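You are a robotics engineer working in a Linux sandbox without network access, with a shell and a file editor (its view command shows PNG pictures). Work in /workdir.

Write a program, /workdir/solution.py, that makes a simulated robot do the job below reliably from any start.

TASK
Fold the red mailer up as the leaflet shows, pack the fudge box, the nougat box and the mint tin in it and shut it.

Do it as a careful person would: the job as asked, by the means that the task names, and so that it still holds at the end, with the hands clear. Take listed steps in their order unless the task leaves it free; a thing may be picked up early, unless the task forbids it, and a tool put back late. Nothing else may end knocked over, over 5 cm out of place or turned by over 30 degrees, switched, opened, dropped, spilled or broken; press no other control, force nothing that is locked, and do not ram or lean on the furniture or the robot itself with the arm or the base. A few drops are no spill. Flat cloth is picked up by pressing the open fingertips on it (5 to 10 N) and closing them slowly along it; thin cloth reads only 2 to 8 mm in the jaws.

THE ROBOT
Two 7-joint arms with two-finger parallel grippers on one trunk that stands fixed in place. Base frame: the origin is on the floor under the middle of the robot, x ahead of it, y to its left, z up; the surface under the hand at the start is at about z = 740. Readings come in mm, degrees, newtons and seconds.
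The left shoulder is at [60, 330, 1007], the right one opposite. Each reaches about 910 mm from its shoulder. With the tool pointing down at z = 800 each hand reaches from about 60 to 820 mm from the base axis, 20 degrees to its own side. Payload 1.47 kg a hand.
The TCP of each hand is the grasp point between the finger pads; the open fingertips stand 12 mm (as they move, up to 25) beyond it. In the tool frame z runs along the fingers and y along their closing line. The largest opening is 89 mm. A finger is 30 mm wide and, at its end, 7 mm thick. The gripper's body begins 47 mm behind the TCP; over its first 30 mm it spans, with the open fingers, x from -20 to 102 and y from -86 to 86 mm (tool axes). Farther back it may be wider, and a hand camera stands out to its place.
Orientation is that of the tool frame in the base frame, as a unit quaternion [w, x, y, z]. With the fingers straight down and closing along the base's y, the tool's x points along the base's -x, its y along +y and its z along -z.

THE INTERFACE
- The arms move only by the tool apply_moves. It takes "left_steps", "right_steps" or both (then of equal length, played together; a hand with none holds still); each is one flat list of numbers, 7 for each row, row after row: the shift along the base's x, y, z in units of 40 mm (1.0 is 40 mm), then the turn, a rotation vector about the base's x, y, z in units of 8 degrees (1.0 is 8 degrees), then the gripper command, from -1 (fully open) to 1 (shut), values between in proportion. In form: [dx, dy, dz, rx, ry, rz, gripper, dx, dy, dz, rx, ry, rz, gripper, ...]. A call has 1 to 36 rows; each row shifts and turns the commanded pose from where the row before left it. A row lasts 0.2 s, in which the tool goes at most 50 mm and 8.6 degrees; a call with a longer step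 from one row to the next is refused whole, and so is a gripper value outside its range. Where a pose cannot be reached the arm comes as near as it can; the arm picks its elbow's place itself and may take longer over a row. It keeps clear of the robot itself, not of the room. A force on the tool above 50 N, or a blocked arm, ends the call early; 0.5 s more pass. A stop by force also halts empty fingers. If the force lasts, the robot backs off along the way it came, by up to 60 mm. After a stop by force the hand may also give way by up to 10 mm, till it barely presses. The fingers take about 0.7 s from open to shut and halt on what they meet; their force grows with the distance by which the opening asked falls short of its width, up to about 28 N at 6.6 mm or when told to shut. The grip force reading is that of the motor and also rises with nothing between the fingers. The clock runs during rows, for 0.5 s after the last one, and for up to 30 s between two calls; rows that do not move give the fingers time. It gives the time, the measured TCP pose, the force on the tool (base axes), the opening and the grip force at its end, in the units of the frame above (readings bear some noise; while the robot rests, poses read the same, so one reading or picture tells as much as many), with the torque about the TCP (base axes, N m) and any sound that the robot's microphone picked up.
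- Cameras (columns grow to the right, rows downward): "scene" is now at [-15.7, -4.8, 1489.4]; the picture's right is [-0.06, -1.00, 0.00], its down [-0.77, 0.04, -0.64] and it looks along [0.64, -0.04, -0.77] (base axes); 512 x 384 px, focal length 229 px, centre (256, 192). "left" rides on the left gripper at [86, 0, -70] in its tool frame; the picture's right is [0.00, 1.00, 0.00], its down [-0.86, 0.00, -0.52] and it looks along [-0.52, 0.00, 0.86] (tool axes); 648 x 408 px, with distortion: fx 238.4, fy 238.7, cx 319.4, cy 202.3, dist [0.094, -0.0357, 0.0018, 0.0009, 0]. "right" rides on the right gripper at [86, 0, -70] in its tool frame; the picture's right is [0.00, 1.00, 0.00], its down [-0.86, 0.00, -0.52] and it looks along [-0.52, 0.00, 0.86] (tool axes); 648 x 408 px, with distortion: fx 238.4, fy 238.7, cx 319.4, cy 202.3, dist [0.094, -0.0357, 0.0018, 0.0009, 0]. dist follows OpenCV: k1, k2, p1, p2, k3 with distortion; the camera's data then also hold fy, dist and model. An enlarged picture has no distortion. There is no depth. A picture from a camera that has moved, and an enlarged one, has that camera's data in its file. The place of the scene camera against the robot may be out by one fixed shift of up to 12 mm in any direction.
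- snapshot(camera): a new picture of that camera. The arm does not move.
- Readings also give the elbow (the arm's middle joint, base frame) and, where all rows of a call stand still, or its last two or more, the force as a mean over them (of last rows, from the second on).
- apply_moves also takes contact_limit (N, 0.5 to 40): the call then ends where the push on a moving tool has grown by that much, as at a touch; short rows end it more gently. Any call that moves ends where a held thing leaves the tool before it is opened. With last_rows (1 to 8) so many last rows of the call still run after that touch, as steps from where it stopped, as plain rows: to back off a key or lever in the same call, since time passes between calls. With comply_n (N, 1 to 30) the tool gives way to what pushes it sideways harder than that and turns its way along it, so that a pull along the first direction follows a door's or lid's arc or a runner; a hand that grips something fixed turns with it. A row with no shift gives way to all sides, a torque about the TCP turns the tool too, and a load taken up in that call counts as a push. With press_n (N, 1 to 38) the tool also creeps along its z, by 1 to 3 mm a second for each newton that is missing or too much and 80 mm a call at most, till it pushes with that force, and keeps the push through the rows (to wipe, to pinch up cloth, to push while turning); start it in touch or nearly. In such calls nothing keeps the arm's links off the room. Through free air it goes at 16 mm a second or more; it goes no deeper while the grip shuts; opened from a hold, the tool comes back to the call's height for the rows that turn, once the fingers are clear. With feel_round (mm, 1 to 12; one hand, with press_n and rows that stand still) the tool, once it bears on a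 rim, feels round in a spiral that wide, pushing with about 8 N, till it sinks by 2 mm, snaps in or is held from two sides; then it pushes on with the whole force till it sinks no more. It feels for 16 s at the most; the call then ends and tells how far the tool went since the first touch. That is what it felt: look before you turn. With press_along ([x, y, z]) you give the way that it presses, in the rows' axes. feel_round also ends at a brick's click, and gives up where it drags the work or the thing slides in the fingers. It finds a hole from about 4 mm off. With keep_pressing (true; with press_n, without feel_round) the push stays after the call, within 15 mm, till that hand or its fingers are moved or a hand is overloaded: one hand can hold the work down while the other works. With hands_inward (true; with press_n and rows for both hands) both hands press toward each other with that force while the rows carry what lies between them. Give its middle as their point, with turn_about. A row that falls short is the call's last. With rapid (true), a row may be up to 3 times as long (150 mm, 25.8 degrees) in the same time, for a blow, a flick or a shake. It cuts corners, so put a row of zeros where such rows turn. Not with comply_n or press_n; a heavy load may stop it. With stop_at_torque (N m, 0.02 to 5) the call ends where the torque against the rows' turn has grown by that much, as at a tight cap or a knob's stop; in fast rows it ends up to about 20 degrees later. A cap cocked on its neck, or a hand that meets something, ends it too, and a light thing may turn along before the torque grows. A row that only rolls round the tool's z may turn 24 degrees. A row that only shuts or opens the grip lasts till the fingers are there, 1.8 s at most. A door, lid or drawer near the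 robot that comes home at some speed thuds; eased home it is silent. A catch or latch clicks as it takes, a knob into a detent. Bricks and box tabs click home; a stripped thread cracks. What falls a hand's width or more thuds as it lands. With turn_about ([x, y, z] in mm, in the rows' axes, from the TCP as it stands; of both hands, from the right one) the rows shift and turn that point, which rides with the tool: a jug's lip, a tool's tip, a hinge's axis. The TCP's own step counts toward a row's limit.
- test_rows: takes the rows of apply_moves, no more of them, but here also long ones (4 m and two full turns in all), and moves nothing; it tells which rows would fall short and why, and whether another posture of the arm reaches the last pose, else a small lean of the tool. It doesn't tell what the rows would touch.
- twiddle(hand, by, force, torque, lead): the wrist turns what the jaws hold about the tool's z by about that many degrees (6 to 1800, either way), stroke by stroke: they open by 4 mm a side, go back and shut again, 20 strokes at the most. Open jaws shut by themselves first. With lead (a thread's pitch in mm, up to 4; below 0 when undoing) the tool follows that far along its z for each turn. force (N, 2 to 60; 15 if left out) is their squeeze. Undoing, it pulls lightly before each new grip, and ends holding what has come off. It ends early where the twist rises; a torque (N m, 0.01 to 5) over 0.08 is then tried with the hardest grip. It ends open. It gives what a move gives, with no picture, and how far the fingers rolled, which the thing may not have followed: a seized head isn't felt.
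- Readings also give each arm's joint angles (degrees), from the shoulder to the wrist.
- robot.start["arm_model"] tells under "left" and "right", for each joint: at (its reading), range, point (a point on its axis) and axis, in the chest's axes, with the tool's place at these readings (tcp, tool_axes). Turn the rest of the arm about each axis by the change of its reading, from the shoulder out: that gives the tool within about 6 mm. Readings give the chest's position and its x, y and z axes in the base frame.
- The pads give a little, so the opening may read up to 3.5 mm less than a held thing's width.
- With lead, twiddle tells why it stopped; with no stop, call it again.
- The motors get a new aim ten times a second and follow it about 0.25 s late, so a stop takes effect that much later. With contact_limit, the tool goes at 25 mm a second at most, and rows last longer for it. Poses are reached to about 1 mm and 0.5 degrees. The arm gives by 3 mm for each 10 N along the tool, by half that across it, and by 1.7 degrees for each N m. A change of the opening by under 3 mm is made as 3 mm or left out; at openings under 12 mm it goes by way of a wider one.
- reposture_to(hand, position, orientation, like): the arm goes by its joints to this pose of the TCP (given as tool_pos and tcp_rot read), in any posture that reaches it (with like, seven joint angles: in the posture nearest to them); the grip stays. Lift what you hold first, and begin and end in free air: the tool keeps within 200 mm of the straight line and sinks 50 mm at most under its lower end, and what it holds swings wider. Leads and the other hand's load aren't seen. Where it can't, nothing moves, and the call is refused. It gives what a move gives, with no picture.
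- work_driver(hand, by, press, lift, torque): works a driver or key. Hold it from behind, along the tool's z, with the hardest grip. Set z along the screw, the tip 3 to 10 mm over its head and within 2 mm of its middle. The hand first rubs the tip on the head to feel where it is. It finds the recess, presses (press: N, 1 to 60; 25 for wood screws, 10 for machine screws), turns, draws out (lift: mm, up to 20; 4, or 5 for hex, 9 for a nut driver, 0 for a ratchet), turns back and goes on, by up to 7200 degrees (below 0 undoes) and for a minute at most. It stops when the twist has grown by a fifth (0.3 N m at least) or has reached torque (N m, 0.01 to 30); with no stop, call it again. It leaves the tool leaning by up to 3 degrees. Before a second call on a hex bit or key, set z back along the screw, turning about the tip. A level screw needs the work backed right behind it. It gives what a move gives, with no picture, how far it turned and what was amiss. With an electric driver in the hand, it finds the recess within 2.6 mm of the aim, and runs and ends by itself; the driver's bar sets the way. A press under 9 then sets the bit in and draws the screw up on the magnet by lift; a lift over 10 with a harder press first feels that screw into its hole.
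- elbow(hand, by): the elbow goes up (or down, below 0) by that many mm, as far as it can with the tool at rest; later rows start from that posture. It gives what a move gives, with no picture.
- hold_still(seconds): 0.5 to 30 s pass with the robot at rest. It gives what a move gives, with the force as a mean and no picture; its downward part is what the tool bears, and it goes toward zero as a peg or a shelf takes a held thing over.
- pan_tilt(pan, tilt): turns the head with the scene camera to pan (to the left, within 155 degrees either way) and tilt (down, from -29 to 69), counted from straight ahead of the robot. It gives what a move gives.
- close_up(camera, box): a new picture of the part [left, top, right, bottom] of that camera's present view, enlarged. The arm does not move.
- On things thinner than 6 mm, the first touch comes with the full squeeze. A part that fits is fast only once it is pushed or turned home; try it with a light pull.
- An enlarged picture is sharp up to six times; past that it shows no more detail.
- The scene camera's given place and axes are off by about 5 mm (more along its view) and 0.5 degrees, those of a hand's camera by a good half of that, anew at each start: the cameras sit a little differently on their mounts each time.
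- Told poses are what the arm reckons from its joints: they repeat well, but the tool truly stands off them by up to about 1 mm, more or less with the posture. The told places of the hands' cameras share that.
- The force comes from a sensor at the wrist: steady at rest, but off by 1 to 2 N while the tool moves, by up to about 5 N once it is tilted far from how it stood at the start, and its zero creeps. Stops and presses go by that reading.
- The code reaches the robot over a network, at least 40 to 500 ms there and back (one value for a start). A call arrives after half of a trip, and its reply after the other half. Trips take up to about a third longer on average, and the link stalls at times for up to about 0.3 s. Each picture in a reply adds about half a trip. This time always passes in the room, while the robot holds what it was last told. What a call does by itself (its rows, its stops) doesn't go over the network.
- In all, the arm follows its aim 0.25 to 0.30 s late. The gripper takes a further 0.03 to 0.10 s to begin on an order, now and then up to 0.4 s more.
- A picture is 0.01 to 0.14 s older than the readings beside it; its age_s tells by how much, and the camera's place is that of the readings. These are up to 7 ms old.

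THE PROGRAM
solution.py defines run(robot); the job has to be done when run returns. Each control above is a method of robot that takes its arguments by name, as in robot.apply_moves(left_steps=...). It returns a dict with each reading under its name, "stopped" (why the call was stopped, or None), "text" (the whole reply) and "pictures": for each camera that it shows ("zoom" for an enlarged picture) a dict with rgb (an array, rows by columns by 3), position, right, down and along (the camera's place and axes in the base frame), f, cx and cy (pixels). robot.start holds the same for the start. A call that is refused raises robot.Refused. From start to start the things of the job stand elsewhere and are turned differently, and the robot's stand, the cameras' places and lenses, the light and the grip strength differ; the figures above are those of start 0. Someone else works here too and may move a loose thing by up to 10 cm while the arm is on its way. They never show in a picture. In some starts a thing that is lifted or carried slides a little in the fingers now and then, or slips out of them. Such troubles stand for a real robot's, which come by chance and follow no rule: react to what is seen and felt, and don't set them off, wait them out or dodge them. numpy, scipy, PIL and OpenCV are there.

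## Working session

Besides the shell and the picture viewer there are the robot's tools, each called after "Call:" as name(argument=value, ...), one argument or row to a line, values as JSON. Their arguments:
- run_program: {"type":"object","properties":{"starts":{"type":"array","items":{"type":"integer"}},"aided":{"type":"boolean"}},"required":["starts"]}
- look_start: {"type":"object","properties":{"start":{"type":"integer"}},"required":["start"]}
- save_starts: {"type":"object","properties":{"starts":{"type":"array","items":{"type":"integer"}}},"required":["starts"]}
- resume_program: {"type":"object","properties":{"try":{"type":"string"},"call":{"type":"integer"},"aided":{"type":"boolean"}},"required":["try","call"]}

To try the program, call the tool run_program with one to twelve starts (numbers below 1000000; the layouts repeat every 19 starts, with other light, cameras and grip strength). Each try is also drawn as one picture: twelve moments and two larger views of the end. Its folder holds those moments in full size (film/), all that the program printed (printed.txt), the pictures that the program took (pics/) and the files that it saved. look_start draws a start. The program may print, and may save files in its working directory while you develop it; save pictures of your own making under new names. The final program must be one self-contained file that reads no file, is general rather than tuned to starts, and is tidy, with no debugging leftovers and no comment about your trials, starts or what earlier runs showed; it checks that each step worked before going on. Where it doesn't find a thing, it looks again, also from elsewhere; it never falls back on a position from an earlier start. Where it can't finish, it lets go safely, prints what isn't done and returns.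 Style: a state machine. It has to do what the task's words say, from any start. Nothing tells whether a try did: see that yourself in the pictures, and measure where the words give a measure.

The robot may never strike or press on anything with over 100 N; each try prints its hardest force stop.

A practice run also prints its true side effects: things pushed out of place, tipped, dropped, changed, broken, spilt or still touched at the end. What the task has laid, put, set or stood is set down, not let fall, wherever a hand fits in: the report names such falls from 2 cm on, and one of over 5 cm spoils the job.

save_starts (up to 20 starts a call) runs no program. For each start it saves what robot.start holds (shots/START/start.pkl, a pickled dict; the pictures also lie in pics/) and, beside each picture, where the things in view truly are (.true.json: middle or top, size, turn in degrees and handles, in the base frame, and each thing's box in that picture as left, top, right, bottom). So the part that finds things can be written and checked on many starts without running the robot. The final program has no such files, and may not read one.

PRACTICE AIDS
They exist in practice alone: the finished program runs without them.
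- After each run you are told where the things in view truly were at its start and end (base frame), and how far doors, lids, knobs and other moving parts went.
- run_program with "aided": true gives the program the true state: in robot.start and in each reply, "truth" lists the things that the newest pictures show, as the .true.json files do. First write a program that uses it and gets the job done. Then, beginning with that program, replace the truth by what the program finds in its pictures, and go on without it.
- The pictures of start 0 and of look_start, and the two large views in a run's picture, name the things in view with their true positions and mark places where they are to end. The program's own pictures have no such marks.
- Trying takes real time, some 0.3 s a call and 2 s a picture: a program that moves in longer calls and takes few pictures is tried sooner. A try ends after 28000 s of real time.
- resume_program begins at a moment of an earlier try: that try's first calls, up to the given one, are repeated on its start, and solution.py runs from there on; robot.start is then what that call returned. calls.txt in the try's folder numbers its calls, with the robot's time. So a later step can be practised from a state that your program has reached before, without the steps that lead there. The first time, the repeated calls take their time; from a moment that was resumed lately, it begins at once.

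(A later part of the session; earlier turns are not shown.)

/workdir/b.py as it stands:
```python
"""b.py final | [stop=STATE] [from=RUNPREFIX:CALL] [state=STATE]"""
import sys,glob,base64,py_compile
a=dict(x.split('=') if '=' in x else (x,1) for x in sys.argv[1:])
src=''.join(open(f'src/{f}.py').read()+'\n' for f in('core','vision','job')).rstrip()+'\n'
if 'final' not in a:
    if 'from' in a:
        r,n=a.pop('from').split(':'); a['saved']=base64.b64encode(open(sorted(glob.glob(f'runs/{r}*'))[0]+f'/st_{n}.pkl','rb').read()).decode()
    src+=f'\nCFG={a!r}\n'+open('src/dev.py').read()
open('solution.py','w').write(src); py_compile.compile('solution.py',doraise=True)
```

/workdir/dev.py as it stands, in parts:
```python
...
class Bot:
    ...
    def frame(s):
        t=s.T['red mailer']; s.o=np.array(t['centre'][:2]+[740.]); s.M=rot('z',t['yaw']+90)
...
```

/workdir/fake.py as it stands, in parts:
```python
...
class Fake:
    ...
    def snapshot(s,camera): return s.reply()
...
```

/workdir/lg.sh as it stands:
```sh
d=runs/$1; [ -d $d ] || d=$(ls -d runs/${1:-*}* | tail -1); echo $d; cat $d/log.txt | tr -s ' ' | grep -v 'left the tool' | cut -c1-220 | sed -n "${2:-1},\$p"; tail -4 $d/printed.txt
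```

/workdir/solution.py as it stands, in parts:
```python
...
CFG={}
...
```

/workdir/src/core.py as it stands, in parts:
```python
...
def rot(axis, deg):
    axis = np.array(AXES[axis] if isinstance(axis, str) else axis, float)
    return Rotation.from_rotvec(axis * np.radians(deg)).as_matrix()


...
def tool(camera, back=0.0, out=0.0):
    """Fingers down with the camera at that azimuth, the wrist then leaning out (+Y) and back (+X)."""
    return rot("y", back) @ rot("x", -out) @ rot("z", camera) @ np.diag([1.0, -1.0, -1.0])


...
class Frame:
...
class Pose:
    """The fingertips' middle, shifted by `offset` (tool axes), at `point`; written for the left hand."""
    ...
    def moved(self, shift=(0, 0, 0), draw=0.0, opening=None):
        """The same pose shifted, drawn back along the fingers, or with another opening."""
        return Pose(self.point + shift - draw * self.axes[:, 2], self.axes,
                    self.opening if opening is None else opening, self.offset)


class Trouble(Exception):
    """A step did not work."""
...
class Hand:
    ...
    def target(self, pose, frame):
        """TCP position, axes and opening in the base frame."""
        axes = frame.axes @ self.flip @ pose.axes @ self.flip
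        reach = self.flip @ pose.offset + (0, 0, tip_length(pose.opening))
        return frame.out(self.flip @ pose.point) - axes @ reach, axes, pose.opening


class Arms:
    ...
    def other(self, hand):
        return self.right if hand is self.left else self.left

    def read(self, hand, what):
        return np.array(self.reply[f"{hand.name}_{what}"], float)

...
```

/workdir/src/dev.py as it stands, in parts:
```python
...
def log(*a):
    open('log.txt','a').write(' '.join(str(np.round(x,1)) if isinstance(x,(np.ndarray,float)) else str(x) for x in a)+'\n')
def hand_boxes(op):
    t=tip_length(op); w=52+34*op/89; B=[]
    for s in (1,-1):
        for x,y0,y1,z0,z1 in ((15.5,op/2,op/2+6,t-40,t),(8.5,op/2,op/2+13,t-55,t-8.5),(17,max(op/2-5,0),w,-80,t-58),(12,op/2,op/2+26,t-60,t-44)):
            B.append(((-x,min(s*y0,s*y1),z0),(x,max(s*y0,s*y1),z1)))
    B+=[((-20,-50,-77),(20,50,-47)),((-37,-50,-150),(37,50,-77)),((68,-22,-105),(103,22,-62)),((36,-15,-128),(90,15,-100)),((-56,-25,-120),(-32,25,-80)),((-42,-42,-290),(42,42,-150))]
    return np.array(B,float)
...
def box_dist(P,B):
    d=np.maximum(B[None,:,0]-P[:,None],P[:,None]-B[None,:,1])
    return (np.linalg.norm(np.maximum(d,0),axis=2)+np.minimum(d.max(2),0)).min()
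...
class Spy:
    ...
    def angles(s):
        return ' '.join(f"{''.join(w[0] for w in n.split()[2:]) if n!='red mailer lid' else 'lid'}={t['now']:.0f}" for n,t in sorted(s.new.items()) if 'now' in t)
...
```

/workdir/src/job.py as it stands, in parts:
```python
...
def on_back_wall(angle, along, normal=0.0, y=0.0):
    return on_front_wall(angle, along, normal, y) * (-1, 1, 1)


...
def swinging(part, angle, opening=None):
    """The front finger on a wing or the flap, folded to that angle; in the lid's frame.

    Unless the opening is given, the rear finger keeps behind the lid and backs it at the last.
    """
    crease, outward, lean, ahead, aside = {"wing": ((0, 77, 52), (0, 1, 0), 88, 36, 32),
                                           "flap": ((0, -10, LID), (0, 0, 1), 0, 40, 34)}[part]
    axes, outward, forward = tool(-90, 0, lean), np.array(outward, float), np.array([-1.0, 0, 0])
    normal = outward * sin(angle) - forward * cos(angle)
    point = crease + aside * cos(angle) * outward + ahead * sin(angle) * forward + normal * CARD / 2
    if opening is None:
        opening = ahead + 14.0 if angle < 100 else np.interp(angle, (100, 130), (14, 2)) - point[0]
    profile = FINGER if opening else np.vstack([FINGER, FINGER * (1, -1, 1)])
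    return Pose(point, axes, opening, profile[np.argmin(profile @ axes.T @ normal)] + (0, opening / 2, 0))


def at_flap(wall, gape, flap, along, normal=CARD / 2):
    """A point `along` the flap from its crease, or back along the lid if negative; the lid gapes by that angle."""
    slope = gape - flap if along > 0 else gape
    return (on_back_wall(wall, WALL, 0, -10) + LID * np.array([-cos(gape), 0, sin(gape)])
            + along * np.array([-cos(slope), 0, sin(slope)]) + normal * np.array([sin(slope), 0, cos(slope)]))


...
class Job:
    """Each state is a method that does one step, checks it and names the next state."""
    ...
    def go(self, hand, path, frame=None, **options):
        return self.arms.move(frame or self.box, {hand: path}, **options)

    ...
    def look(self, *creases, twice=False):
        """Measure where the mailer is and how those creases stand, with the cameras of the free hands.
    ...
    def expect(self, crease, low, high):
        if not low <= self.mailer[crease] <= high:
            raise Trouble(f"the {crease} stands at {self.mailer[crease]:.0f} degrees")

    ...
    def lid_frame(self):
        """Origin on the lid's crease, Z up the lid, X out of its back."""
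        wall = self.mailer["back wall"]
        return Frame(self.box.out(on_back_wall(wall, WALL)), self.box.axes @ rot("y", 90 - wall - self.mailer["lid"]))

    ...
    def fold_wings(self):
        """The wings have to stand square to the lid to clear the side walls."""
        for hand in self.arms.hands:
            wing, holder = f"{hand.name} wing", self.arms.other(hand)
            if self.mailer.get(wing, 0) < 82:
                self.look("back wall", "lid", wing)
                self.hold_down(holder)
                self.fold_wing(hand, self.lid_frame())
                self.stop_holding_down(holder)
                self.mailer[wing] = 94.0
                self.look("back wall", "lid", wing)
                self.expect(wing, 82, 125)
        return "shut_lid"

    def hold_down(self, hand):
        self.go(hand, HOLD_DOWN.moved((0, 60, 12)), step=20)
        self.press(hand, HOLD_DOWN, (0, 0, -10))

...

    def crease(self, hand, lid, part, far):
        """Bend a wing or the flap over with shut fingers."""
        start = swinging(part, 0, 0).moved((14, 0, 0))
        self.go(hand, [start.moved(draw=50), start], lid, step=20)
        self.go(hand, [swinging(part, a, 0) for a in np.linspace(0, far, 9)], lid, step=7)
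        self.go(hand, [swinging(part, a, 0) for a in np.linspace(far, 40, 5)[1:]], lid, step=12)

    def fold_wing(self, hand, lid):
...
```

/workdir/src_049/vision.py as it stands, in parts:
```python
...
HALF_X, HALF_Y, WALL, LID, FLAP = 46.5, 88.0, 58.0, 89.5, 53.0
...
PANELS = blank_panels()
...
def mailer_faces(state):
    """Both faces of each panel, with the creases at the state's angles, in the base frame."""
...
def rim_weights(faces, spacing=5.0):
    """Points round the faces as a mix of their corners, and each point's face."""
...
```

```bash
cd /workdir; grep -v 'drift' runs/050_start23/log.txt | sed -n '/fold_flap/,$p' | cut -c1-230; for s in 19 21 22 30 33 34 36 37 29; do echo "--- $s"; sed -n '/fold_flap/,$p' runs/050_start$s/log.txt | grep -E 'look|STOP|press' | cut -d'|' -f1 | cut -c1-110; done
```

```text
== #299 fold_flap t=678
#302 look (450,-1,0.8) sh=0.82 err(2.4,-1.0,-0.2) bw=89 lid=1 | lfe~83/89 liw~90/85 rfe~85/89 riw~90/86 0.4s
#322 look (453,-1,0.7) sh=0.88 err(3.0,-1.1,-0.3) bw=90 lid=0 flap=60 rw=93/94 | lfe~83/89 liw~90/86 rfe~85/89 riw~90/86 0.6s
== #322 fold_wings t=735
#325 look (453,-1,0.8) sh=0.94 err(3.0,-1.2,-0.2) bw=90 lid=0 lw=-3/-0 | lfe~83/89 liw~90/86 rfe~85/89 riw~90/86 0.6s
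#328 press right [-1.   3.3 21.2]
#330 STOP stopped in row 11 (right hand): the held thing left the tool; the commanded pose is now th
#341 look (437,-8,10.9) sh=0.90 err(1.6,-0.9,-0.1) bw=90 lid=8 lw=134/14 | lfe~83/89 liw~90/86 rfe~85/89 rwt~90/94 riw~90/85 0.5s
#341 FAIL Trouble('the left wing stands at 134 degrees')
== #343 fold_wings t=785
== #343 shut_lid t=785
#346 look (436,-8,10.8) sh=0.93 err(1.4,-0.8,-0.2) bw=90 lid=8 flap=60 | lfe~83/89 liw~90/86 lw~134/14 rfe~85/89 rwt~90/94 riw~90/85 0.6s
#349 press left [ 1.8  1.2 13.7]
#367 STOP stopped in row 4 (left hand): the held thing left the tool; the commanded pose is now the 
#372 look (436,-16,12.3) sh=0.72 err(1.7,-1.5,0.3) lid=75 flap=94 | lfe~83/89 lwt~90/94 liw~90/85 lw~134/-24 rfe~85/89 rwt~90/94 riw~90/85 0.4s
#372 FAIL Trouble('the lid stands at 75 degrees')
== #374 shut_lid t=854
#377 look (436,-17,12.1) sh=0.84 err(1.7,-1.6,0.1) bw=88 lid=86 flap=88 | lfe~83/89 lwt~90/94 liw~90/85 lw~134/-24 rfe~85/89 rwt~90/94 riw~90/85 0.6s
#380 press left [ 3.8  5.1 24.8]
#391 look (434,-18,13.3) sh=0.76 err(2.5,-0.8,0.3) lid=67 flap=96 | lfe~83/89 lwt~90/95 liw~90/85 lw~134/-10 rfe~85/89 rwt~90/94 riw~90/85 0.5s
#391 FAIL Trouble('the lid stands at 67 degrees')
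== #393 shut_lid t=907
#396 look (434,-18,13.2) sh=0.85 err(2.0,-0.8,0.2) bw=88 lid=70 flap=102 | lfe~83/89 lwt~90/95 liw~90/85 lw~134/-10 rfe~85/89 rwt~90/94 riw~90/85 0.5s
#399 press left [ 4.2  4.2 26.6]
#409 look (434,-17,14.1) sh=0.75 err(2.2,-1.4,0.1) lid=69 flap=95 | lfe~83/89 lwt~90/95 liw~90/85 lw~134/-10 rfe~85/89 rwt~90/94 riw~90/85 0.5s
#409 FAIL Trouble('the lid stands at 69 degrees')
== #411 shut_lid t=960
#414 look (434,-17,13.9) sh=0.85 err(1.7,-1.4,-0.1) bw=88 lid=71 flap=93 | lfe~83/89 lwt~90/95 liw~90/85 lw~134/-10 rfe~85/89 rwt~90/94 riw~90/85 0.6s
#417 press left [ 3.   3.1 25.1]
#427 look (434,-17,14.7) sh=0.77 err(2.3,-1.0,-0.3) lid=70 flap=95 | lfe~83/89 lwt~90/95 liw~90/85 lw~134/-10 rfe~85/89 rwt~90/94 riw~90/85 0.4s
#427 FAIL Trouble('the lid stands at 70 degrees')
END #431 t=1015 lbe=89 lfe=89 liw=85 llw=-10 low=90 lwt=95 rfe=89 riw=85 rlw=94 row=90 rwt=94
--- 19
#308 look (488,-38,-0.7) sh=0.85 err(0.5,-0.1,0.3) bw=90 lid=1 
#328 look (489,-38,-1.1) sh=0.82 err(-0.0,0.1,-0.1) bw=91 lid=-1 flap=60 rw=94/93 
#331 look (489,-38,-1.0) sh=0.82 err(0.1,0.1,-0.0) bw=91 lid=-1 lw=-5/-0 
#334 press right [-1.3  4.5 20.7]
#347 look (486,-36,0.9) sh=0.89 err(0.8,-0.2,-0.1) bw=90 lid=-2 lw=95/98 
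#350 look (486,-36,1.0) sh=0.93 err(0.7,-0.1,-0.0) bw=90 lid=-2 flap=59 
#353 press left [ 0.2  2.1 18.4]
#375 look (486,-36,0.9) sh=0.94 err(0.7,0.6,-0.1) lid=93 flap=89 
--- 21
#305 look (527,-2,-1.0) sh=0.82 err(-0.1,-0.1,-0.0) bw=88 lid=1 
#325 look (529,-3,-0.9) sh=0.84 err(-0.7,0.2,0.1) bw=90 lid=-2 flap=60 lw=91/94 
#328 look (529,-3,-0.8) sh=0.86 err(-0.7,0.3,0.2) bw=90 lid=-1 rw=-5/0 
#331 press left [ 1.4 -0.5 19.1]
#343 look (527,-4,-2.7) sh=0.77 err(-0.6,-0.0,0.3) bw=90 lid=-2 rw=95/98 
#346 look (527,-4,-2.8) sh=0.75 err(-0.8,-0.2,0.2) bw=90 lid=-2 flap=60 
#349 press right [-1.2  2.9 17.9]
#359 STOP stopped in row 4 (left hand): the held thing left the tool; the commanded pose is now the 
#371 look (527,-4,-2.6) sh=0.82 err(-1.0,0.3,0.4) lid=95 flap=89 
--- 22
#317 look (483,-37,0.7) sh=0.82 err(-0.7,-1.6,-0.3) bw=89 lid=1 
#337 look (483,-36,0.5) sh=0.90 err(-0.5,-2.0,-0.5) bw=90 lid=0 flap=59 rw=95/95 
#340 look (482,-36,0.7) sh=0.90 err(-0.6,-1.8,-0.3) bw=90 lid=0 lw=-4/-0 
#343 press right [-2.1  4.  19.2]
#355 look (479,-35,2.7) sh=0.91 err(-1.1,-1.7,-0.3) bw=89 lid=-1 lw=96/98 
#358 look (482,-35,2.5) sh=0.79 err(1.6,-1.7,-0.5) bw=92 lid=-4 flap=58 
#361 press left [-2.   4.  14.1]
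#383 look (478,-35,2.6) sh=0.92 err(-1.7,-1.9,-0.4) lid=100 flap=89 
--- 30
#325 look (464,95,0.5) sh=0.84 err(-0.4,0.4,0.5) bw=89 lid=1 
#345 look (466,95,0.6) sh=0.83 err(-0.1,-0.1,0.6) bw=90 lid=-0 flap=58 lw=88/93 
#348 look (465,94,0.4) sh=0.89 err(-0.7,-0.9,0.4) bw=90 lid=-0 rw=-4/-0 
#351 press left [-1.4  1.8 23.1]
#363 look (464,94,0.3) sh=0.85 err(-0.6,-0.3,0.3) bw=90 lid=-2 rw=89/94 
#366 look (465,94,0.2) sh=0.88 err(-0.4,0.3,0.2) bw=90 lid=-1 flap=57 
#369 press right [-0.   2.2 16.8]
#391 look (464,94,0.2) sh=0.87 err(-0.6,0.2,0.2) lid=95 flap=89 
--- 33
#332 look (442,-1,-0.1) sh=0.92 err(-0.5,-0.6,-0.1) bw=89 lid=1 
#352 look (442,-1,0.4) sh=0.92 err(-0.7,-1.4,0.4) bw=90 lid=1 flap=58 lw=97/94 
#355 look (443,-1,-0.0) sh=0.92 err(-0.1,-1.2,-0.0) bw=90 lid=1 rw=-2/-0 
#358 press left [-0.2  3.1 22. ]
#370 look (442,-2,-0.2) sh=0.88 err(0.0,-1.1,-0.2) bw=90 lid=-0 rw=89/94 
#373 look (442,-2,-0.2) sh=0.94 err(0.4,-0.7,-0.2) bw=90 lid=1 flap=57 
#376 press right [-1.3  5.1 24. ]
#398 look (442,-2,-0.4) sh=0.88 err(-0.9,-0.9,-0.4) lid=102 flap=89 
--- 34
#318 look (489,55,-0.1) sh=0.80 err(0.8,0.5,-0.1) bw=89 lid=1 
#338 look (491,54,-0.2) sh=0.88 err(0.3,0.1,-0.2) bw=90 lid=0 flap=58 lw=90/95 
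#341 look (491,54,-0.2) sh=0.85 err(0.2,-0.0,-0.2) bw=90 lid=-0 rw=-2/-0 
#344 press left [-1.   3.1 20.2]
#356 look (491,54,-0.6) sh=0.88 err(0.9,-0.4,-0.6) bw=90 lid=-1 rw=95/96 
#359 look (491,53,-0.6) sh=0.89 err(0.8,-0.6,-0.6) bw=90 lid=-2 flap=58 
#362 press right [ 0.4  0.4 16.6]
#384 look (490,53,-0.5) sh=0.90 err(0.5,-0.7,-0.5) lid=95 flap=89 
--- 36
#332 look (443,-1,0.4) sh=0.87 err(0.4,0.6,0.4) bw=89 lid=1 
#352 look (444,-1,0.3) sh=0.87 err(0.4,0.8,-0.7) bw=90 lid=-0 flap=60 lw=93/94 
#355 look (444,-2,0.4) sh=0.89 err(0.0,-0.0,-0.6) bw=90 lid=-0 rw=-2/0 
#358 press left [ 1.6  1.3 21.2]
#370 look (441,-3,-1.2) sh=0.84 err(0.2,0.8,-0.2) bw=89 lid=-1 rw=99/97 
#373 look (441,-3,-1.2) sh=0.88 err(0.1,0.7,-0.2) bw=89 lid=-1 flap=59 
#376 press right [ 0.6  3.2 20.8]
#398 look (440,-3,-1.1) sh=0.91 err(-0.6,0.7,-0.1) lid=93 flap=89 
--- 37
#313 look (445,33,-1.1) sh=0.85 err(0.7,0.6,-0.1) bw=88 lid=2 
#333 look (451,33,-1.2) sh=0.77 err(3.5,0.6,-0.2) bw=92 lid=-2 flap=58 lw=92/95 
#336 look (448,33,-1.3) sh=0.88 err(0.9,0.5,-0.3) bw=90 lid=0 rw=-2/0 
#339 press left [-0.5  4.3 21.9]
#351 look (444,31,-3.3) sh=0.76 err(0.4,0.8,-0.3) bw=89 lid=0 rw=97/99 
#354 look (444,31,-3.4) sh=0.74 err(0.4,1.0,-0.4) bw=89 lid=0 flap=58 
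#357 press right [ 2.6  2.2 17.8]
#379 look (444,31,-3.3) sh=0.77 err(1.1,0.2,-0.3) lid=99 flap=89 
--- 29
#317 look (494,108,1.1) sh=0.82 err(3.4,0.3,0.1) bw=89 lid=2 
#337 look (500,109,0.6) sh=0.79 err(4.9,-0.1,-0.4) bw=93 lid=-2 flap=59 lw=89/94 
#340 look (497,109,0.8) sh=0.90 err(2.5,-0.3,-0.2) bw=90 lid=0 rw=-4/-0 
#343 press left [-1.3  2.1 20.1]
#355 look (497,108,0.5) sh=0.90 err(2.5,-0.2,-0.5) bw=90 lid=-1 rw=93/95 
#358 look (497,108,0.5) sh=0.91 err(2.5,-0.1,-0.5) bw=89 lid=-0 flap=59 
#361 press right [-1.5  2.1 15.4]
#383 look (496,108,0.4) sh=0.89 err(2.2,0.1,-0.6) lid=101 flap=89 
```

View /workdir/runs/050_start23/film.png

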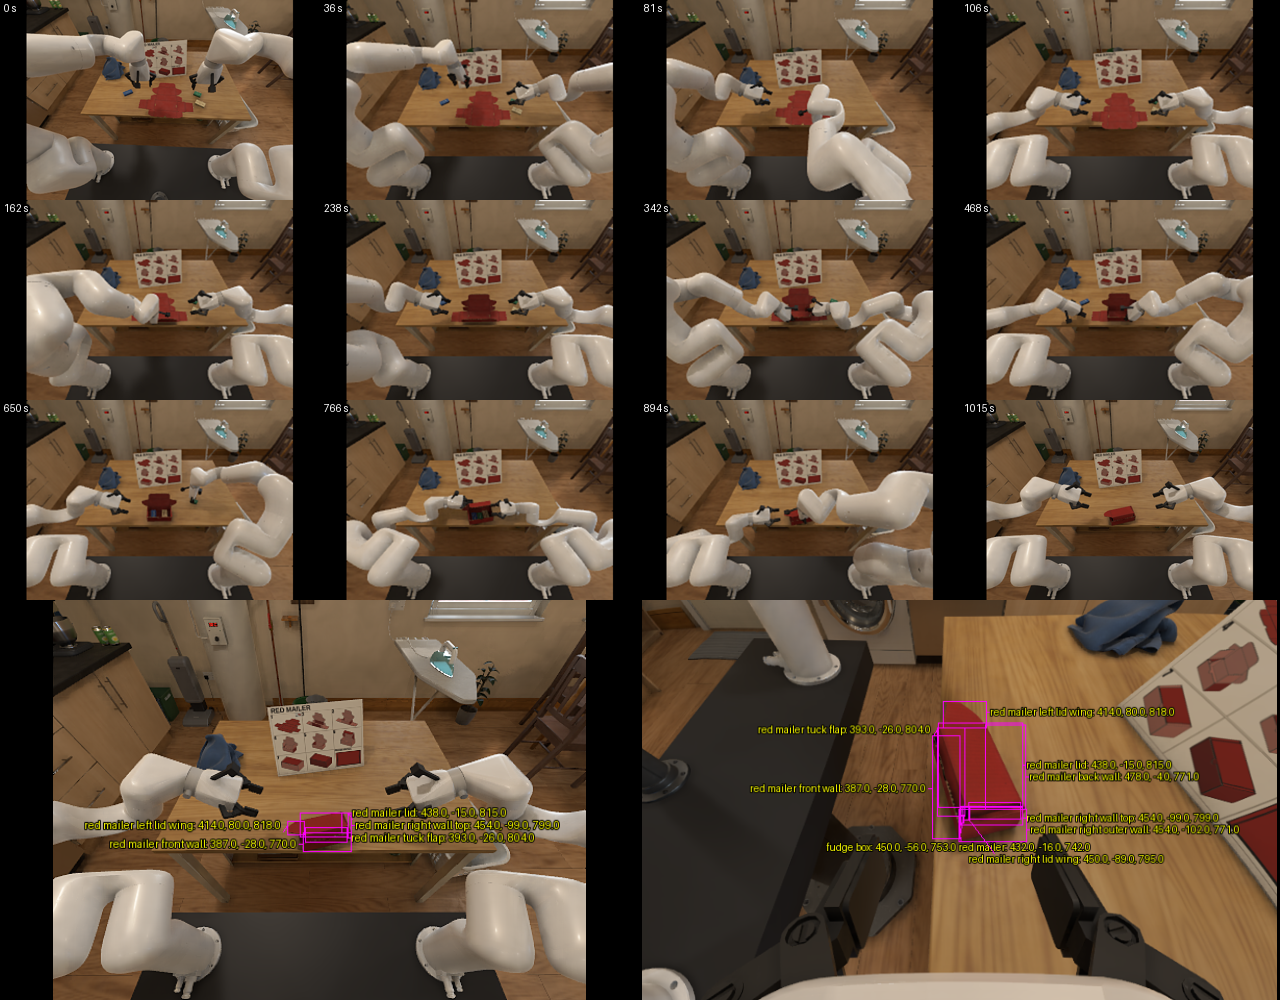

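```bash
cd /workdir && python3 - <<'E'
def sub(f,a,b,n=1):
    s=open(f).read(); assert s.count(a)==n,(f,a,s.count(a)); open(f,'w').write(s.replace(a,b))
j='src/job.py'
sub(j,'''    Unless the opening is given, the rear finger keeps behind the lid and backs it at the last.
    """
    crease, outward, lean, ahead, aside = {"wing": ((0, 77, 52), (0, 1, 0), 88, 36, 32),
''','''    Unless the opening is given, the rear finger keeps behind the lid and backs it at the last. On a wing the finger
    starts near the tip and slides inward, which turns the mailer least.
    """
    crease, outward, lean, ahead, aside = {"wing": ((0, 77, 52), (0, 1, 0), 88, 34, 44 if angle < 90 else 32),
''')
sub(j,'''            if self.mailer.get(wing, 0) < 82:
                self.look("back wall", "lid", wing)
''','''            if not 82 <= self.mailer.get(wing, 0) <= 120:
                self.mailer[wing] = 20.0
                self.look("back wall", "lid", wing)
''')
sub(j,'self.expect(wing, 82, 125)','self.expect(wing, 82, 120)')
open('src/dev.py','a').write('''
if CFG.get('split'):
    def crease(J,hand,lid,part,far):
        start=swinging(part,0,0).moved((14,0,0)); J.go(hand,[start.moved(draw=50),start],lid,step=20); A=J.arms
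        for a in np.linspace(0,far,9):
            J.go(hand,swinging(part,a,0),lid,step=7); J.robot.snapshot(camera='scene') if a in(35,70,140) else 0
            m=J.robot.T.get('red mailer lid')
            log(f'#{J.robot.n} crease',a,*[A.read(h,'ft_force') for h in A.hands],A.read(A.other(hand),'moment'),J.robot.angles())
        J.go(hand,[swinging(part,a,0) for a in np.linspace(far,40,5)[1:]],lid,step=12)
    Job.crease=crease
''')
E
python3 b.py from=050_start23:322 split=1
```

```text
(no output)
```

Call:
resume_program(
  try="050_start23",
  call=322,
  aided=true,
)

```text
start 23: the program ran to its end; ended at 852 s after 58 calls; force stops 0; side effects: none; picture: runs/051_start23/film.png
truly, at the start (base frame, mm): red mailer middle [467.0, -27.0, 741.0], turned -93.0 degrees; fudge box middle [488.0, -294.0, 750.0], turned -120.0 degrees; red mailer inside top [471.0, -28.0, 743.0], turned -93.0 degrees; nougat box middle [579.0, 291.0, 749.0], turned 122.0 degrees; mint tin middle [584.0, -289.0, 749.0], turned -118.0 degrees; red mailer left wall top middle [474.0, 122.0, 741.0], turned to -0.0 degrees (shut 90.0, open 0.0); red mailer left inner wall middle [476.0, 154.0, 741.0], turned to -0.0 degrees (shut 90.0, open 0.0); red mailer left outer wall middle [473.0, 90.0, 741.0], turned to -0.0 degrees (shut 90.0, open 0.0); red mailer left front ear middle [398.0, 81.0, 741.0], turned to -0.0 degrees (shut 90.0, open 0.0); red mailer left back ear middle [546.0, 74.0, 741.0], turned to 0.0 degrees (shut 90.0, open 0.0); red mailer right inner wall middle [458.0, -209.0, 741.0], turned to -0.0 degrees (shut 90.0, open 0.0); red mailer right wall top middle [460.0, -177.0, 741.0], turned to -0.0 degrees (shut 90.0, open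 0.0); red mailer right outer wall middle [461.0, -145.0, 741.0], turned to -0.0 degrees (shut 90.0, open 0.0); red mailer right front ear middle [388.0, -129.0, 741.0], turned to -0.0 degrees (shut 90.0, open 0.0); red mailer front wall middle [392.0, -24.0, 741.0], turned to -0.0 degrees (shut 90.0, open 0.0); red mailer back wall middle [543.0, -31.0, 741.0], turned to -0.0 degrees (shut 90.0, open 0.0)
truly, at the end (base frame, mm): red mailer left wall top middle [441.0, 78.0, 799.0], turned to 94.4 degrees (shut 90.0, open 0.0); red mailer right wall top middle [452.0, -92.0, 799.0], turned to 94.8 degrees (shut 90.0, open 0.0); red mailer left outer wall middle [440.0, 82.0, 771.0], turned to 89.5 degrees (shut 90.0, open 0.0); red mailer right outer wall middle [452.0, -95.0, 771.0], turned to 89.5 degrees (shut 90.0, open 0.0); red mailer left inner wall middle [441.0, 75.0, 771.0], turned to 84.8 degrees (shut 90.0, open 0.0); red mailer left lid wing middle [443.0, 66.0, 777.0], turned to 100.5 degrees (shut 90.0, open 0.0); red mailer right lid wing middle [453.0, -82.0, 777.0], turned to 94.2 degrees (shut 90.0, open 0.0); red mailer right inner wall middle [452.0, -88.0, 771.0], turned to 84.4 degrees (shut 90.0, open 0.0); red mailer lid middle [447.0, -7.0, 797.0], turned to 91.5 degrees (shut 90.0, open 0.0); red mailer front wall middle [399.0, -10.0, 770.0], turned to 89.2 degrees (shut 90.0, open 0.0); red mailer tuck flap middle [402.0, -10.0, 770.0], turned to 88.1 degrees (shut 90.0, open 0.0); red mailer back wall middle [492.0, -4.0, 771.0], turned to 91.2 degrees (shut 90.0, open 0.0)
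truly, parts that move: red mailer left wall top turns from 90 (shut) to 0 (open) degrees: -0 at the start, -0.3 to 99.4 on the way, 94.4 at the end; red mailer left inner wall turns from 90 (shut) to 0 (open) degrees: -0 at the start, -0 to 109.1 on the way, 84.8 at the end; red mailer left outer wall turns from 90 (shut) to 0 (open) degrees: -0 at the start, -0.1 to 90.5 on the way, 89.5 at the end; red mailer left front ear turns from 90 (shut) to 0 (open) degrees: -0 at the start, -4.8 to 148.5 on the way, 89.4 at the end; red mailer left back ear turns from 90 (shut) to 0 (open) degrees: 0 at the start, -35.3 to 149.1 on the way, 89.4 at the end; red mailer right inner wall turns from 90 (shut) to 0 (open) degrees: -0 at the start, -0.1 to 109.1 on the way, 84.4 at the end; red mailer right wall top turns from 90 (shut) to 0 (open) degrees: -0 at the start, -0.1 to 99.3 on the way, 94.8 at the end; red mailer right outer wall turns from 90 (shut) to 0 (open) degrees: -0 at the start, -0 to 90.5 on the way, 89.5 at the end
The mailer is folded, packed and shut.
```

```bash
cd /workdir; bash lg.sh 051
```

```text
runs/051_start23
== #322 fold_wings t=0
#325 look (453,-1,0.8) sh=0.94 err(2.8,-0.9,-0.2) bw=90 lid=0 lw=-2/-0 | lfe~83/89 liw~90/86 rfe~85/89 riw~90/86 0.6s
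#328 press right [-0.6 4.6 22.1]
#330 crease 0.0 [ 1.9 -0.6 0.5] [ 0.3 -4.1 20.7] [0.4 0.3 0.4] lbe=89 llw=-0 low=90 lwt=94 lid=-0 rbe=90 rfe=90 riw=85 rlw=94 row=90 rwt=94
#331 crease 17.5 [ 3.3 -0.3 0.2] [-0.7 -2.7 21. ] [ 0.4 0.4 -0.1] lbe=89 liw=86 llw=8 low=90 lwt=94 rbe=90 rfe=90 riw=85 rlw=94 row=90 rwt=94
#333 crease 35.0 [3.5 0.7 1. ] [ 0.6 -3.3 20.6] [0.4 0.3 0.4] lbe=89 liw=86 llw=17 low=90 lwt=94 rbe=90 rfe=90 riw=85 rlw=94 row=90 rwt=94
#334 crease 52.5 [ 4.2 -0.5 0.4] [ 0.8 -2.5 20.6] [0.4 0.4 0.3] lbe=89 liw=86 llw=35 low=90 lwt=94 rbe=90 rfe=90 riw=85 rlw=94 row=90 rwt=94
#337 crease 70.0 [2.2 0.1 1.1] [ 2.5 -0.3 17.2] [0.3 0.2 0. ] lbe=89 liw=86 llw=39 low=90 lwt=94 rbe=89 rfe=89 riw=84 rlw=95 row=90 rwt=95
#338 crease 87.5 [1.8 3.3 0.3] [ 2.1 -1.5 17.7] [0.4 0.2 0.1] lbe=89 liw=86 llw=63 low=90 lwt=94 rbe=89 rfe=89 riw=84 rlw=95 row=90 rwt=95
#339 crease 105.0 [3.3 5.3 1.8] [ 1.3 -2.7 18. ] [0.4 0.1 0.1] lbe=89 liw=86 llw=93 low=90 lwt=94 rbe=89 rfe=89 riw=84 rlw=97 row=90 rwt=95
#340 crease 122.5 [0. 6.8 2.3] [ 0. -4.5 18.7] [ 0.3 0.2 -0.2] lbe=89 liw=86 llw=133 low=90 lwt=94 rbe=89 rfe=89 riw=84 rlw=104 row=90 rwt=95
#342 crease 140.0 [0.6 1. 0.1] [ 1.3 -2.2 18.3] [ 0.3 0.2 -0.4] lbe=89 liw=86 llw=150 lwt=94 lid=-0 rbe=89 rfe=89 riw=84 rlw=104 row=90 rwt=95
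#350 drift right [-0.9 1. 0.4] [-0.1 0.1 0.1]
#352 look (448,-7,3.6) sh=0.79 err(2.2,-1.3,-0.4) bw=89 lid=-1 lw=98/101 | lfe~83/89 liw~90/86 rfe~85/89 rbe~85/89 rwt~90/95 riw~90/84 0.4s
== #352 shut_lid t=789
#355 look (448,-7,3.6) sh=0.74 err(2.3,-1.5,-0.4) bw=89 lid=-1 flap=60 | lfe~83/89 liw~90/86 rfe~85/89 rwt~90/95 riw~90/84 0.4s
#358 press left [ 0.7 -0.1 19.1]
#377 drift right [-1.2 -0.5 -0.9] [ 0.1 -0. -0.3]
#380 look (448,-8,3.4) sh=0.73 err(1.9,-0.8,-0.6) lid=95/92 flap=89/88 | lfe~83/89 lwt~90/94 liw~90/85 rwt~90/95 riw~90/84 0.3s
END #380 t=851 fw=89 liw=85 llw=100 low=90 lwt=94 lid=92 riw=84 rlw=94 row=90 rwt=95 tf=88
The mailer is folded, packed and shut.
```

```bash
cd /workdir && python3 - <<'E'
def sub(f,a,b,n=1):
    s=open(f).read(); assert s.count(a)==n,(f,a,s.count(a)); open(f,'w').write(s.replace(a,b))
j='src/job.py'
sub(j,'''def at_flap(wall''','''def gripping_wing(angle, opening=0.0):
    """The grip on a wing that is folded to that angle; in the lid's frame."""
    swing = rot("z", angle)
    return Pose((0, 77, 50) + swing @ (0, 15, 0), swing @ tool(-90, 0, 65), opening)


def at_flap(wall''')
sub(j,'''                self.hold_down(holder)
                self.fold_wing(hand, self.lid_frame())
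''','''                self.hold_down(holder)
                if self.mailer[wing] < 30:
                    self.twist_wing(hand, self.lid_frame(), max(0.0, self.mailer[wing]))
                self.fold_wing(hand, self.lid_frame())
''')
sub(j,'''    def crease(self, hand''','''    def twist_wing(self, hand, lid, angle):
        """Begin the fold with the wing in the jaws; a push on the flat wing would turn the mailer."""
        grip = gripping_wing(angle, 36)
        self.go(hand, [grip.moved(draw=70), grip], lid, step=15)
        if not 1 < self.arms.grip(hand, 0) < 6:
            raise Trouble("the wing is not in the jaws")
        self.go(hand, [gripping_wing(a) for a in (*range(int(angle) + 10, 60, 10), 62, 50, 38)], lid, turn=4)
        self.arms.grip(hand, 24)
        self.go(hand, gripping_wing(38, 24).moved(draw=60), lid, step=15)

    def crease(self, hand''')
E
grep -n "J.measure" sim.py; (for g in "0 1 2 3 4 5 6 7 8 9" "10 11 12 13 14 15 16 17 18"; do timeout 560 python3 sim.py $g 2>&1 & done; wait) | sort -n | grep -o '^[0-9]* \|fold_wings[^|]*\|Error.*' | tr '\n' ' '
```

```text
18:    J.measure=lambda g,cr:({**{c:0. for c in cr},**g},1)
0  1  fold_wings l q4=170 2  3  4  fold_wings l q4=168 5  6  7  8  fold_wings l q4=168 9  10  11  12  13  fold_wings r q4=168 14  fold_wings r q4=170 15  16  17  fold_wings l q4=170 18  fold_wings r q4=167 
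```

```bash
cd /workdir && cat > clw.py <<'E'
exec(open('sim.py').read().split("E=[")[0])
M={'x':0,'y':0,'z':0,'yaw':0,'back wall':90,'lid':0,'flap':59}
faces=mailer_faces(M)[::2]; sel=[f for f,n in zip(faces,PANELS) if n in('lid','flap')]
P=rim_weights(sel,3.)[0]@np.vstack(sel)
lid=Frame(on_back_wall(90,WALL)); H=Hand('left',1)
for lean in (35,45,55,65,88):
    out=[]
    for a,op in ((0,36),(20,36),(40,0),(50,0),(62,0),(38,24)):
        sw=rot('z',a); p,R,_=H.target(Pose((0,77,50)+sw@(0,20,0),sw@tool(-90,0,lean),op),lid)
        out.append(round(box_dist((P-p)@R,hand_boxes(op))))
    print(lean,out)
E
python3 clw.py
```

```text
35 [18, 18, 6, 6, 6, 13]
45 [19, 19, 8, 8, 8, 14]
55 [20, 20, 10, 10, 10, 15]
65 [21, 21, 12, 12, 12, 17]
88 [25, 25, 18, 18, 18, 22]
```

```bash
cd /workdir && sed -i 's/swing @ (0, 15, 0), swing @ tool(-90, 0, 65)/swing @ (0, 20, 0), swing @ tool(-90, 0, 45)/' src/job.py && (for g in "0 1 2 3 4 5 6 7 8 9" "10 11 12 13 14 15 16 17 18"; do timeout 560 python3 sim.py $g 2>&1 & done; wait) | sort -n | grep -o '^[0-9]* \|fold_wings[^|]*\|Error.*' | tr '\n' ' '; python3 b.py from=050_start23:322 split=1 spy=scene
```

```text
0  1  2  3  4  5  6  7  8  9  10  11  12  13  14  15  16  17  18  
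```

Call:
resume_program(
  try="050_start23",
  call=322,
  aided=true,
)

```text
start 23: the program ran to its end; ended at 873 s after 73 calls; force stops 0; side effects: none; picture: runs/052_start23/film.png
truly, at the start (base frame, mm): red mailer middle [467.0, -27.0, 741.0], turned -93.0 degrees; fudge box middle [488.0, -294.0, 750.0], turned -120.0 degrees; red mailer inside top [471.0, -28.0, 743.0], turned -93.0 degrees; nougat box middle [579.0, 291.0, 749.0], turned 122.0 degrees; mint tin middle [584.0, -289.0, 749.0], turned -118.0 degrees; red mailer left wall top middle [474.0, 122.0, 741.0], turned to -0.0 degrees (shut 90.0, open 0.0); red mailer left inner wall middle [476.0, 154.0, 741.0], turned to -0.0 degrees (shut 90.0, open 0.0); red mailer left outer wall middle [473.0, 90.0, 741.0], turned to -0.0 degrees (shut 90.0, open 0.0); red mailer left front ear middle [398.0, 81.0, 741.0], turned to -0.0 degrees (shut 90.0, open 0.0); red mailer left back ear middle [546.0, 74.0, 741.0], turned to 0.0 degrees (shut 90.0, open 0.0); red mailer right inner wall middle [458.0, -209.0, 741.0], turned to -0.0 degrees (shut 90.0, open 0.0); red mailer right wall top middle [460.0, -177.0, 741.0], turned to -0.0 degrees (shut 90.0, open 0.0); red mailer right outer wall middle [461.0, -145.0, 741.0], turned to -0.0 degrees (shut 90.0, open 0.0); red mailer right front ear middle [388.0, -129.0, 741.0], turned to -0.0 degrees (shut 90.0, open 0.0); red mailer front wall middle [392.0, -24.0, 741.0], turned to -0.0 degrees (shut 90.0, open 0.0); red mailer back wall middle [543.0, -31.0, 741.0], turned to -0.0 degrees (shut 90.0, open 0.0)
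truly, at the end (base frame, mm): red mailer left wall top middle [450.0, 86.0, 799.0], turned to 94.2 degrees (shut 90.0, open 0.0); red mailer right wall top middle [452.0, -85.0, 799.0], turned to 94.4 degrees (shut 90.0, open 0.0); red mailer left outer wall middle [450.0, 89.0, 771.0], turned to 89.5 degrees (shut 90.0, open 0.0); red mailer right outer wall middle [452.0, -88.0, 771.0], turned to 89.5 degrees (shut 90.0, open 0.0); red mailer left inner wall middle [450.0, 82.0, 771.0], turned to 85.1 degrees (shut 90.0, open 0.0); red mailer left lid wing middle [452.0, 75.0, 777.0], turned to 95.5 degrees (shut 90.0, open 0.0); red mailer right lid wing middle [454.0, -75.0, 777.0], turned to 94.1 degrees (shut 90.0, open 0.0); red mailer right inner wall middle [452.0, -81.0, 771.0], turned to 84.9 degrees (shut 90.0, open 0.0); red mailer lid middle [452.0, 0.0, 797.0], turned to 91.5 degrees (shut 90.0, open 0.0); red mailer front wall middle [404.0, 0.0, 770.0], turned to 89.2 degrees (shut 90.0, open 0.0); red mailer tuck flap middle [407.0, 0.0, 770.0], turned to 88.1 degrees (shut 90.0, open 0.0); red mailer back wall middle [497.0, 1.0, 771.0], turned to 91.2 degrees (shut 90.0, open 0.0)
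truly, parts that move: red mailer left wall top turns from 90 (shut) to 0 (open) degrees: -0 at the start, -0 to 94.2 on the way, 94.2 at the end; red mailer left inner wall turns from 90 (shut) to 0 (open) degrees: -0 at the start, -0 to 85.5 on the way, 85.1 at the end; red mailer left outer wall turns from 90 (shut) to 0 (open) degrees: -0 at the start, -0 to 90.4 on the way, 89.5 at the end; red mailer left front ear turns from 90 (shut) to 0 (open) degrees: -0 at the start, -0 to 90.2 on the way, 89.4 at the end; red mailer left back ear turns from 90 (shut) to 0 (open) degrees: 0 at the start, 0 to 90.1 on the way, 89.4 at the end; red mailer right inner wall turns from 90 (shut) to 0 (open) degrees: -0 at the start, -0 to 85.6 on the way, 84.9 at the end; red mailer right wall top turns from 90 (shut) to 0 (open) degrees: -0 at the start, -0 to 94.4 on the way, 94.4 at the end; red mailer right outer wall turns from 90 (shut) to 0 (open) degrees: -0 at the start, -0 to 90.5 on the way, 89.5 at the end
The mailer is folded, packed and shut.
```

```bash
cd /workdir; bash lg.sh 052
```

```text
runs/052_start23
== #322 fold_wings t=0
#325 look (453,-1,0.8) sh=0.92 err(2.9,-1.1,-0.2) bw=90 lid=0 lw=-2/-0 | lfe~83/89 liw~90/86 rfe~85/89 riw~90/86 0.4s
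#328 press right [ 0.1 4.6 21.2]
#331 grip left 0 2.8 18.6 [-0.1 0. 0.1] lbe=89 liw=86 llw=-0 low=90 lwt=94 lid=-0 riw=86 rlw=94 row=90 rwt=94 tf=60
#334 grip left 24 23.9 0.1 [ 0.9 -0.3 -0.4] lbe=89 liw=86 llw=27 low=90 lwt=94 lid=0 riw=86 rlw=94 row=90 rwt=94 tf=60
#338 crease 0.0 [ 1.5 -0.6 0.3] [ 0.2 0.3 19.2] [0.4 0.3 0. ] bw=90 lbe=89 liw=86 llw=27 low=90 lwt=94 lid=0 riw=85 rlw=94 row=90 rwt=94
#339 crease 17.5 [ 1.8 -0.5 0.2] [ 0.4 0.6 19.2] [0.4 0.3 0. ] bw=90 lbe=89 liw=86 llw=27 low=90 lwt=94 lid=0 riw=85 rlw=94 row=90 rwt=94
#341 crease 35.0 [ 2.1 -0.6 0.2] [ 0.4 0. 19.2] [0.4 0.3 0.1] lbe=89 lfe=89 liw=86 llw=29 low=90 lwt=94 lid=0 riw=85 rlw=94 row=90 rwt=94
#342 crease 52.5 [ 2.6 -0.5 0.2] [ 0.5 -0.2 19.1] [0.4 0.3 0.1] lbe=89 lfe=89 liw=86 llw=44 low=90 lwt=94 lid=2 riw=85 rlw=94 row=90 rwt=94
#344 crease 70.0 [1.8 1.4 1. ] [ 0.3 0. 19.1] [0.4 0.3 0. ] lbe=89 lfe=89 liw=86 llw=64 low=90 lwt=94 lid=2 riw=85 rlw=94 row=90 rwt=94
#345 crease 87.5 [2.4 1. 0.3] [ 0.3 -0.3 19.1] [0.4 0.3 0.1] lbe=89 lfe=89 liw=86 llw=88 low=90 lwt=94 lid=2 riw=85 rlw=94 row=90 rwt=94
#346 crease 105.0 [2.2 1.1 0.2] [ 0.1 -0.5 19.2] [0.4 0.3 0.1] lbe=89 lfe=89 liw=86 llw=107 low=90 lwt=94 lid=4 riw=85 rlw=94 row=90 rwt=94
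#347 crease 122.5 [ 1.9 0.8 -0.1] [ 0.1 -0.1 19.4] [0.4 0.3 0.1] lbe=89 lfe=89 liw=86 llw=125 low=90 lwt=94 lid=1 riw=85 rlw=94 row=90 rwt=94
#349 crease 140.0 [1.2 0.6 0.3] [ 0.2 0. 19.1] [0.4 0.3 0.1] lbe=89 liw=86 llw=140 low=90 lwt=94 lid=-0 riw=85 rlw=94 row=90 rwt=94 tf=60
#353 grip left 48.0 47.6 0.3 [ 1.7 -0.7 0.2] bw=90 lbe=89 liw=86 llw=75 low=90 lwt=94 lid=-1 riw=85 rlw=94 row=90 rwt=94
#356 held [ 1.2 -0.4 1.3] [ 0. 0. 19.1] 12.4 69.7 lbe=89 liw=86 llw=163 low=90 lwt=94 lid=-0 riw=85 rlw=94 row=90 rwt=94 tf=60
#359 drift left [-1. 1. 0.4] [-0.1 -0.2 -0. ]
#361 look (454,-1,0.5) sh=0.94 err(2.9,-1.5,-0.5) bw=90 lid=-0 lw=94/96 | lfe~83/89 liw~90/86 rfe~85/89 rwt~90/94 riw~90/85 0.4s
== #361 shut_lid t=806
#364 look (454,-1,0.5) sh=0.94 err(2.8,-1.6,-0.5) bw=90 lid=-0 flap=61 | lfe~83/89 liw~90/86 rfe~85/89 rwt~90/94 riw~90/85 0.4s
#367 press left [ 0.4 2. 20.2]
#373 held [ 2. 1.5 20.4] [ 0.9 -0.2 5. ] 68.8 36.1 bw=91 fw=90 lbe=90 lfe=90 liw=85 llw=96 low=90 lwt=94 lid=18 rlw=94 tf=110
#376 held [ 1.9 1.5 20.2] [-1.6 -1.3 4.8] 68.8 36.1 bw=91 fw=90 lbe=90 lfe=90 liw=85 llw=96 low=90 lwt=94 lid=39 rlw=94 tf=116
#379 held [ 2.1 1.6 20.4] [-2.9 -1.4 5.3] 68.8 36.1 bw=91 fw=90 lbe=90 lfe=90 liw=85 llw=96 low=90 lwt=94 lid=51 rlw=94 tf=119
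#382 held [ 2.1 1.5 20.2] [2.6 0.6 1.4] 68.8 36.8 bw=91 fw=90 lbe=90 lfe=90 liw=85 llw=96 low=90 lwt=94 lid=60 rlw=94 tf=115
#385 held [ 1.6 1.6 20.4] [ 0.8 -0.9 2.4] 68.8 34.7 bw=91 fw=90 lbe=90 lfe=90 liw=85 llw=96 low=90 lwt=94 lid=67 rlw=94 tf=110
#389 held [ 2.6 1.5 20.4] [-0.6 -2.4 9.4] 68.8 74.8 bw=91 fw=89 lbe=90 lfe=90 liw=85 llw=96 low=90 lwt=94 lid=92 rfe=89 tf=88
#392 drift right [0.5 1.3 0.7] [-0.3 -0.3 -0.1]
#395 look (453,-1,0.4) sh=0.93 err(2.5,-0.5,-0.6) lid=97/92 flap=89/88 | lfe~83/89 lwt~90/94 liw~90/85 rwt~90/94 riw~90/85 0.3s
END #395 t=872 bw=91 fw=89 liw=85 llw=96 low=90 lwt=94 lid=92 riw=85 rlw=94 row=90 rwt=94 tf=88
The mailer is folded, packed and shut.
```

```bash
cd /workdir; for d in runs/050_*; do echo "--- $d"; grep -E 'room |carry.*(True|None)|item.*True.*z=75[2-9]|item.*z=7[6-9]|JOINT|GAP|thud' $d/log.txt | grep -v '== ' | tr -s ' ' | sed 's/#[0-9]* //; s/item //; s/True (.*) err/err/' | cut -c1-70 | paste -sd'|' ; done
```

```text
--- runs/050_start19
fudge box err(1.3,-1.6,0.5) z=753.0 tilt=0|room fudge box True [-34. 40.1 -62.4 -22.3]|nougat box err(-0.5,1.6,0.2) z=752.0 tilt=0|room nougat box True [-36.9 39.6 27.3 64.4]|mint tin err(2.6,0.3,1.6) z=752.0 tilt=0|room mint tin True [-21.8 38.4 -17.7 22.6]
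--- runs/050_start21
fudge box err(-0.4,-0.8,0.1) z=753.0 tilt=0|room fudge box True [-37. 37.6 -62.1 -21. ]|nougat box err(0.4,2.2,-0.3) z=752.0 tilt=0|room nougat box True [-34.5 41.6 26.4 62.7]|mint tin err(-0.3,1.2,2.2) z=752.0 tilt=0|room mint tin True [-26.9 34.6 -16.9 25.3]
--- runs/050_start22
fudge box err(-1.8,-2.8,-0.3) z=753.0 tilt=0|room fudge box True [-37.9 36.8 -64.7 -23.6]|nougat box err(-0.5,-1.2,0.2) z=752.0 tilt=0|room nougat box True [-34.5 41.9 24.9 61.7]|carry right touch True grip 18.1 39.9 tip [-3.4 -0.8 25.4]|mint tin err(0.1,-1.1,1.2) z=752.0 tilt=0|room mint tin True [-26.7 34.3 -21.4 20.2]
--- runs/050_start23
fudge box err(2.7,-1.3,0.5) z=753.0 tilt=0|room fudge box True [-32.8 41.5 -60.8 -20.4]|nougat box err(2.2,-0.2,-0.6) z=752.0 tilt=0|room nougat box True [-34.7 41.7 26.3 63.1]|mint tin err(2.9,0.1,1.3) z=752.0 tilt=0|room mint tin True [-25.3 35.7 -16.5 25. ]
--- runs/050_start29
JOINT left [-101 74 81 130 -44 60 -168]|JOINT left [ -96 75 75 133 -49 51 -164]|fudge box err(2.9,0.0,-0.5) z=753.0 tilt=0|room fudge box True [-30.8 43.7 -63. -22.2]|nougat box err(2.7,0.6,0.3) z=752.0 tilt=0|room nougat box True [-33.1 43.1 28. 64.4]|mint tin err(3.5,1.1,0.5) z=752.0 tilt=0|room mint tin True [-22.3 38.7 -18.2 23.3]
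--- runs/050_start30
JOINT right [-102 -1 168 139 -22 36 -7]|JOINT left [-105 78 83 136 -49 62 -165]|fudge box err(-0.3,-1.1,-0.2) z=753.0 tilt=0|room fudge box True [-36.7 37.7 -62.4 -21.6]|nougat box err(-0.3,0.8,-0.1) z=752.0 tilt=0|room nougat box True [-36.1 40.2 24.2 60.8]|mint tin err(0.0,-0.0,2.5) z=752.0 tilt=0|room mint tin True [-28. 34. -20.2 22.9]
--- runs/050_start33
fudge box err(-1.0,-0.5,0.5) z=753.0 tilt=0|room fudge box True [-34.5 39.7 -60.1 -19.6]|nougat box err(-0.4,-0.3,0.6) z=752.0 tilt=0|room nougat box True [-37. 39.2 24.6 61. ]|mint tin err(-0.6,0.4,1.2) z=752.0 tilt=0|room mint tin True [-29.8 31.7 -17.9 24.4]
--- runs/050_start34
JOINT left [ -96 69 80 135 -42 52 -165]|fudge box err(1.4,-0.5,0.5) z=753.0 tilt=0|room fudge box True [-32.7 41.6 -61.3 -20.7]|nougat box err(0.7,1.3,-0.1) z=752.0 tilt=0|room nougat box True [-35.5 41.1 25.2 62.6]|mint tin err(1.5,2.1,0.4) z=752.0 tilt=0|room mint tin True [-23.4 37. -16.7 23.9]
--- runs/050_start36
fudge box err(0.9,-0.5,-0.1) z=753.0 tilt=0|room fudge box True [-36.8 37.7 -62.2 -21.2]|nougat box err(-0.2,1.3,0.0) z=752.0 tilt=0|room nougat box True [-38.4 38. 25.4 62.2]|mint tin err(1.7,2.8,1.1) z=752.0 tilt=0|room mint tin True [-25.7 36. -17.8 24.9]
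--- runs/050_start37
fudge box err(0.9,-0.8,-0.2) z=753.0 tilt=0|room fudge box True [-31.9 42.3 -61.7 -21.3]|carry left touch True grip 7.6 35.5 tip [-4.9 42.5 16.8]|nougat box err(0.7,1.2,0.6) z=752.0 tilt=0|room nougat box True [-36.4 40.6 26.5 64.7]|mint tin err(2.2,0.9,2.2) z=752.0 tilt=0|room mint tin True [-24.5 37. -17.7 24.6]
```

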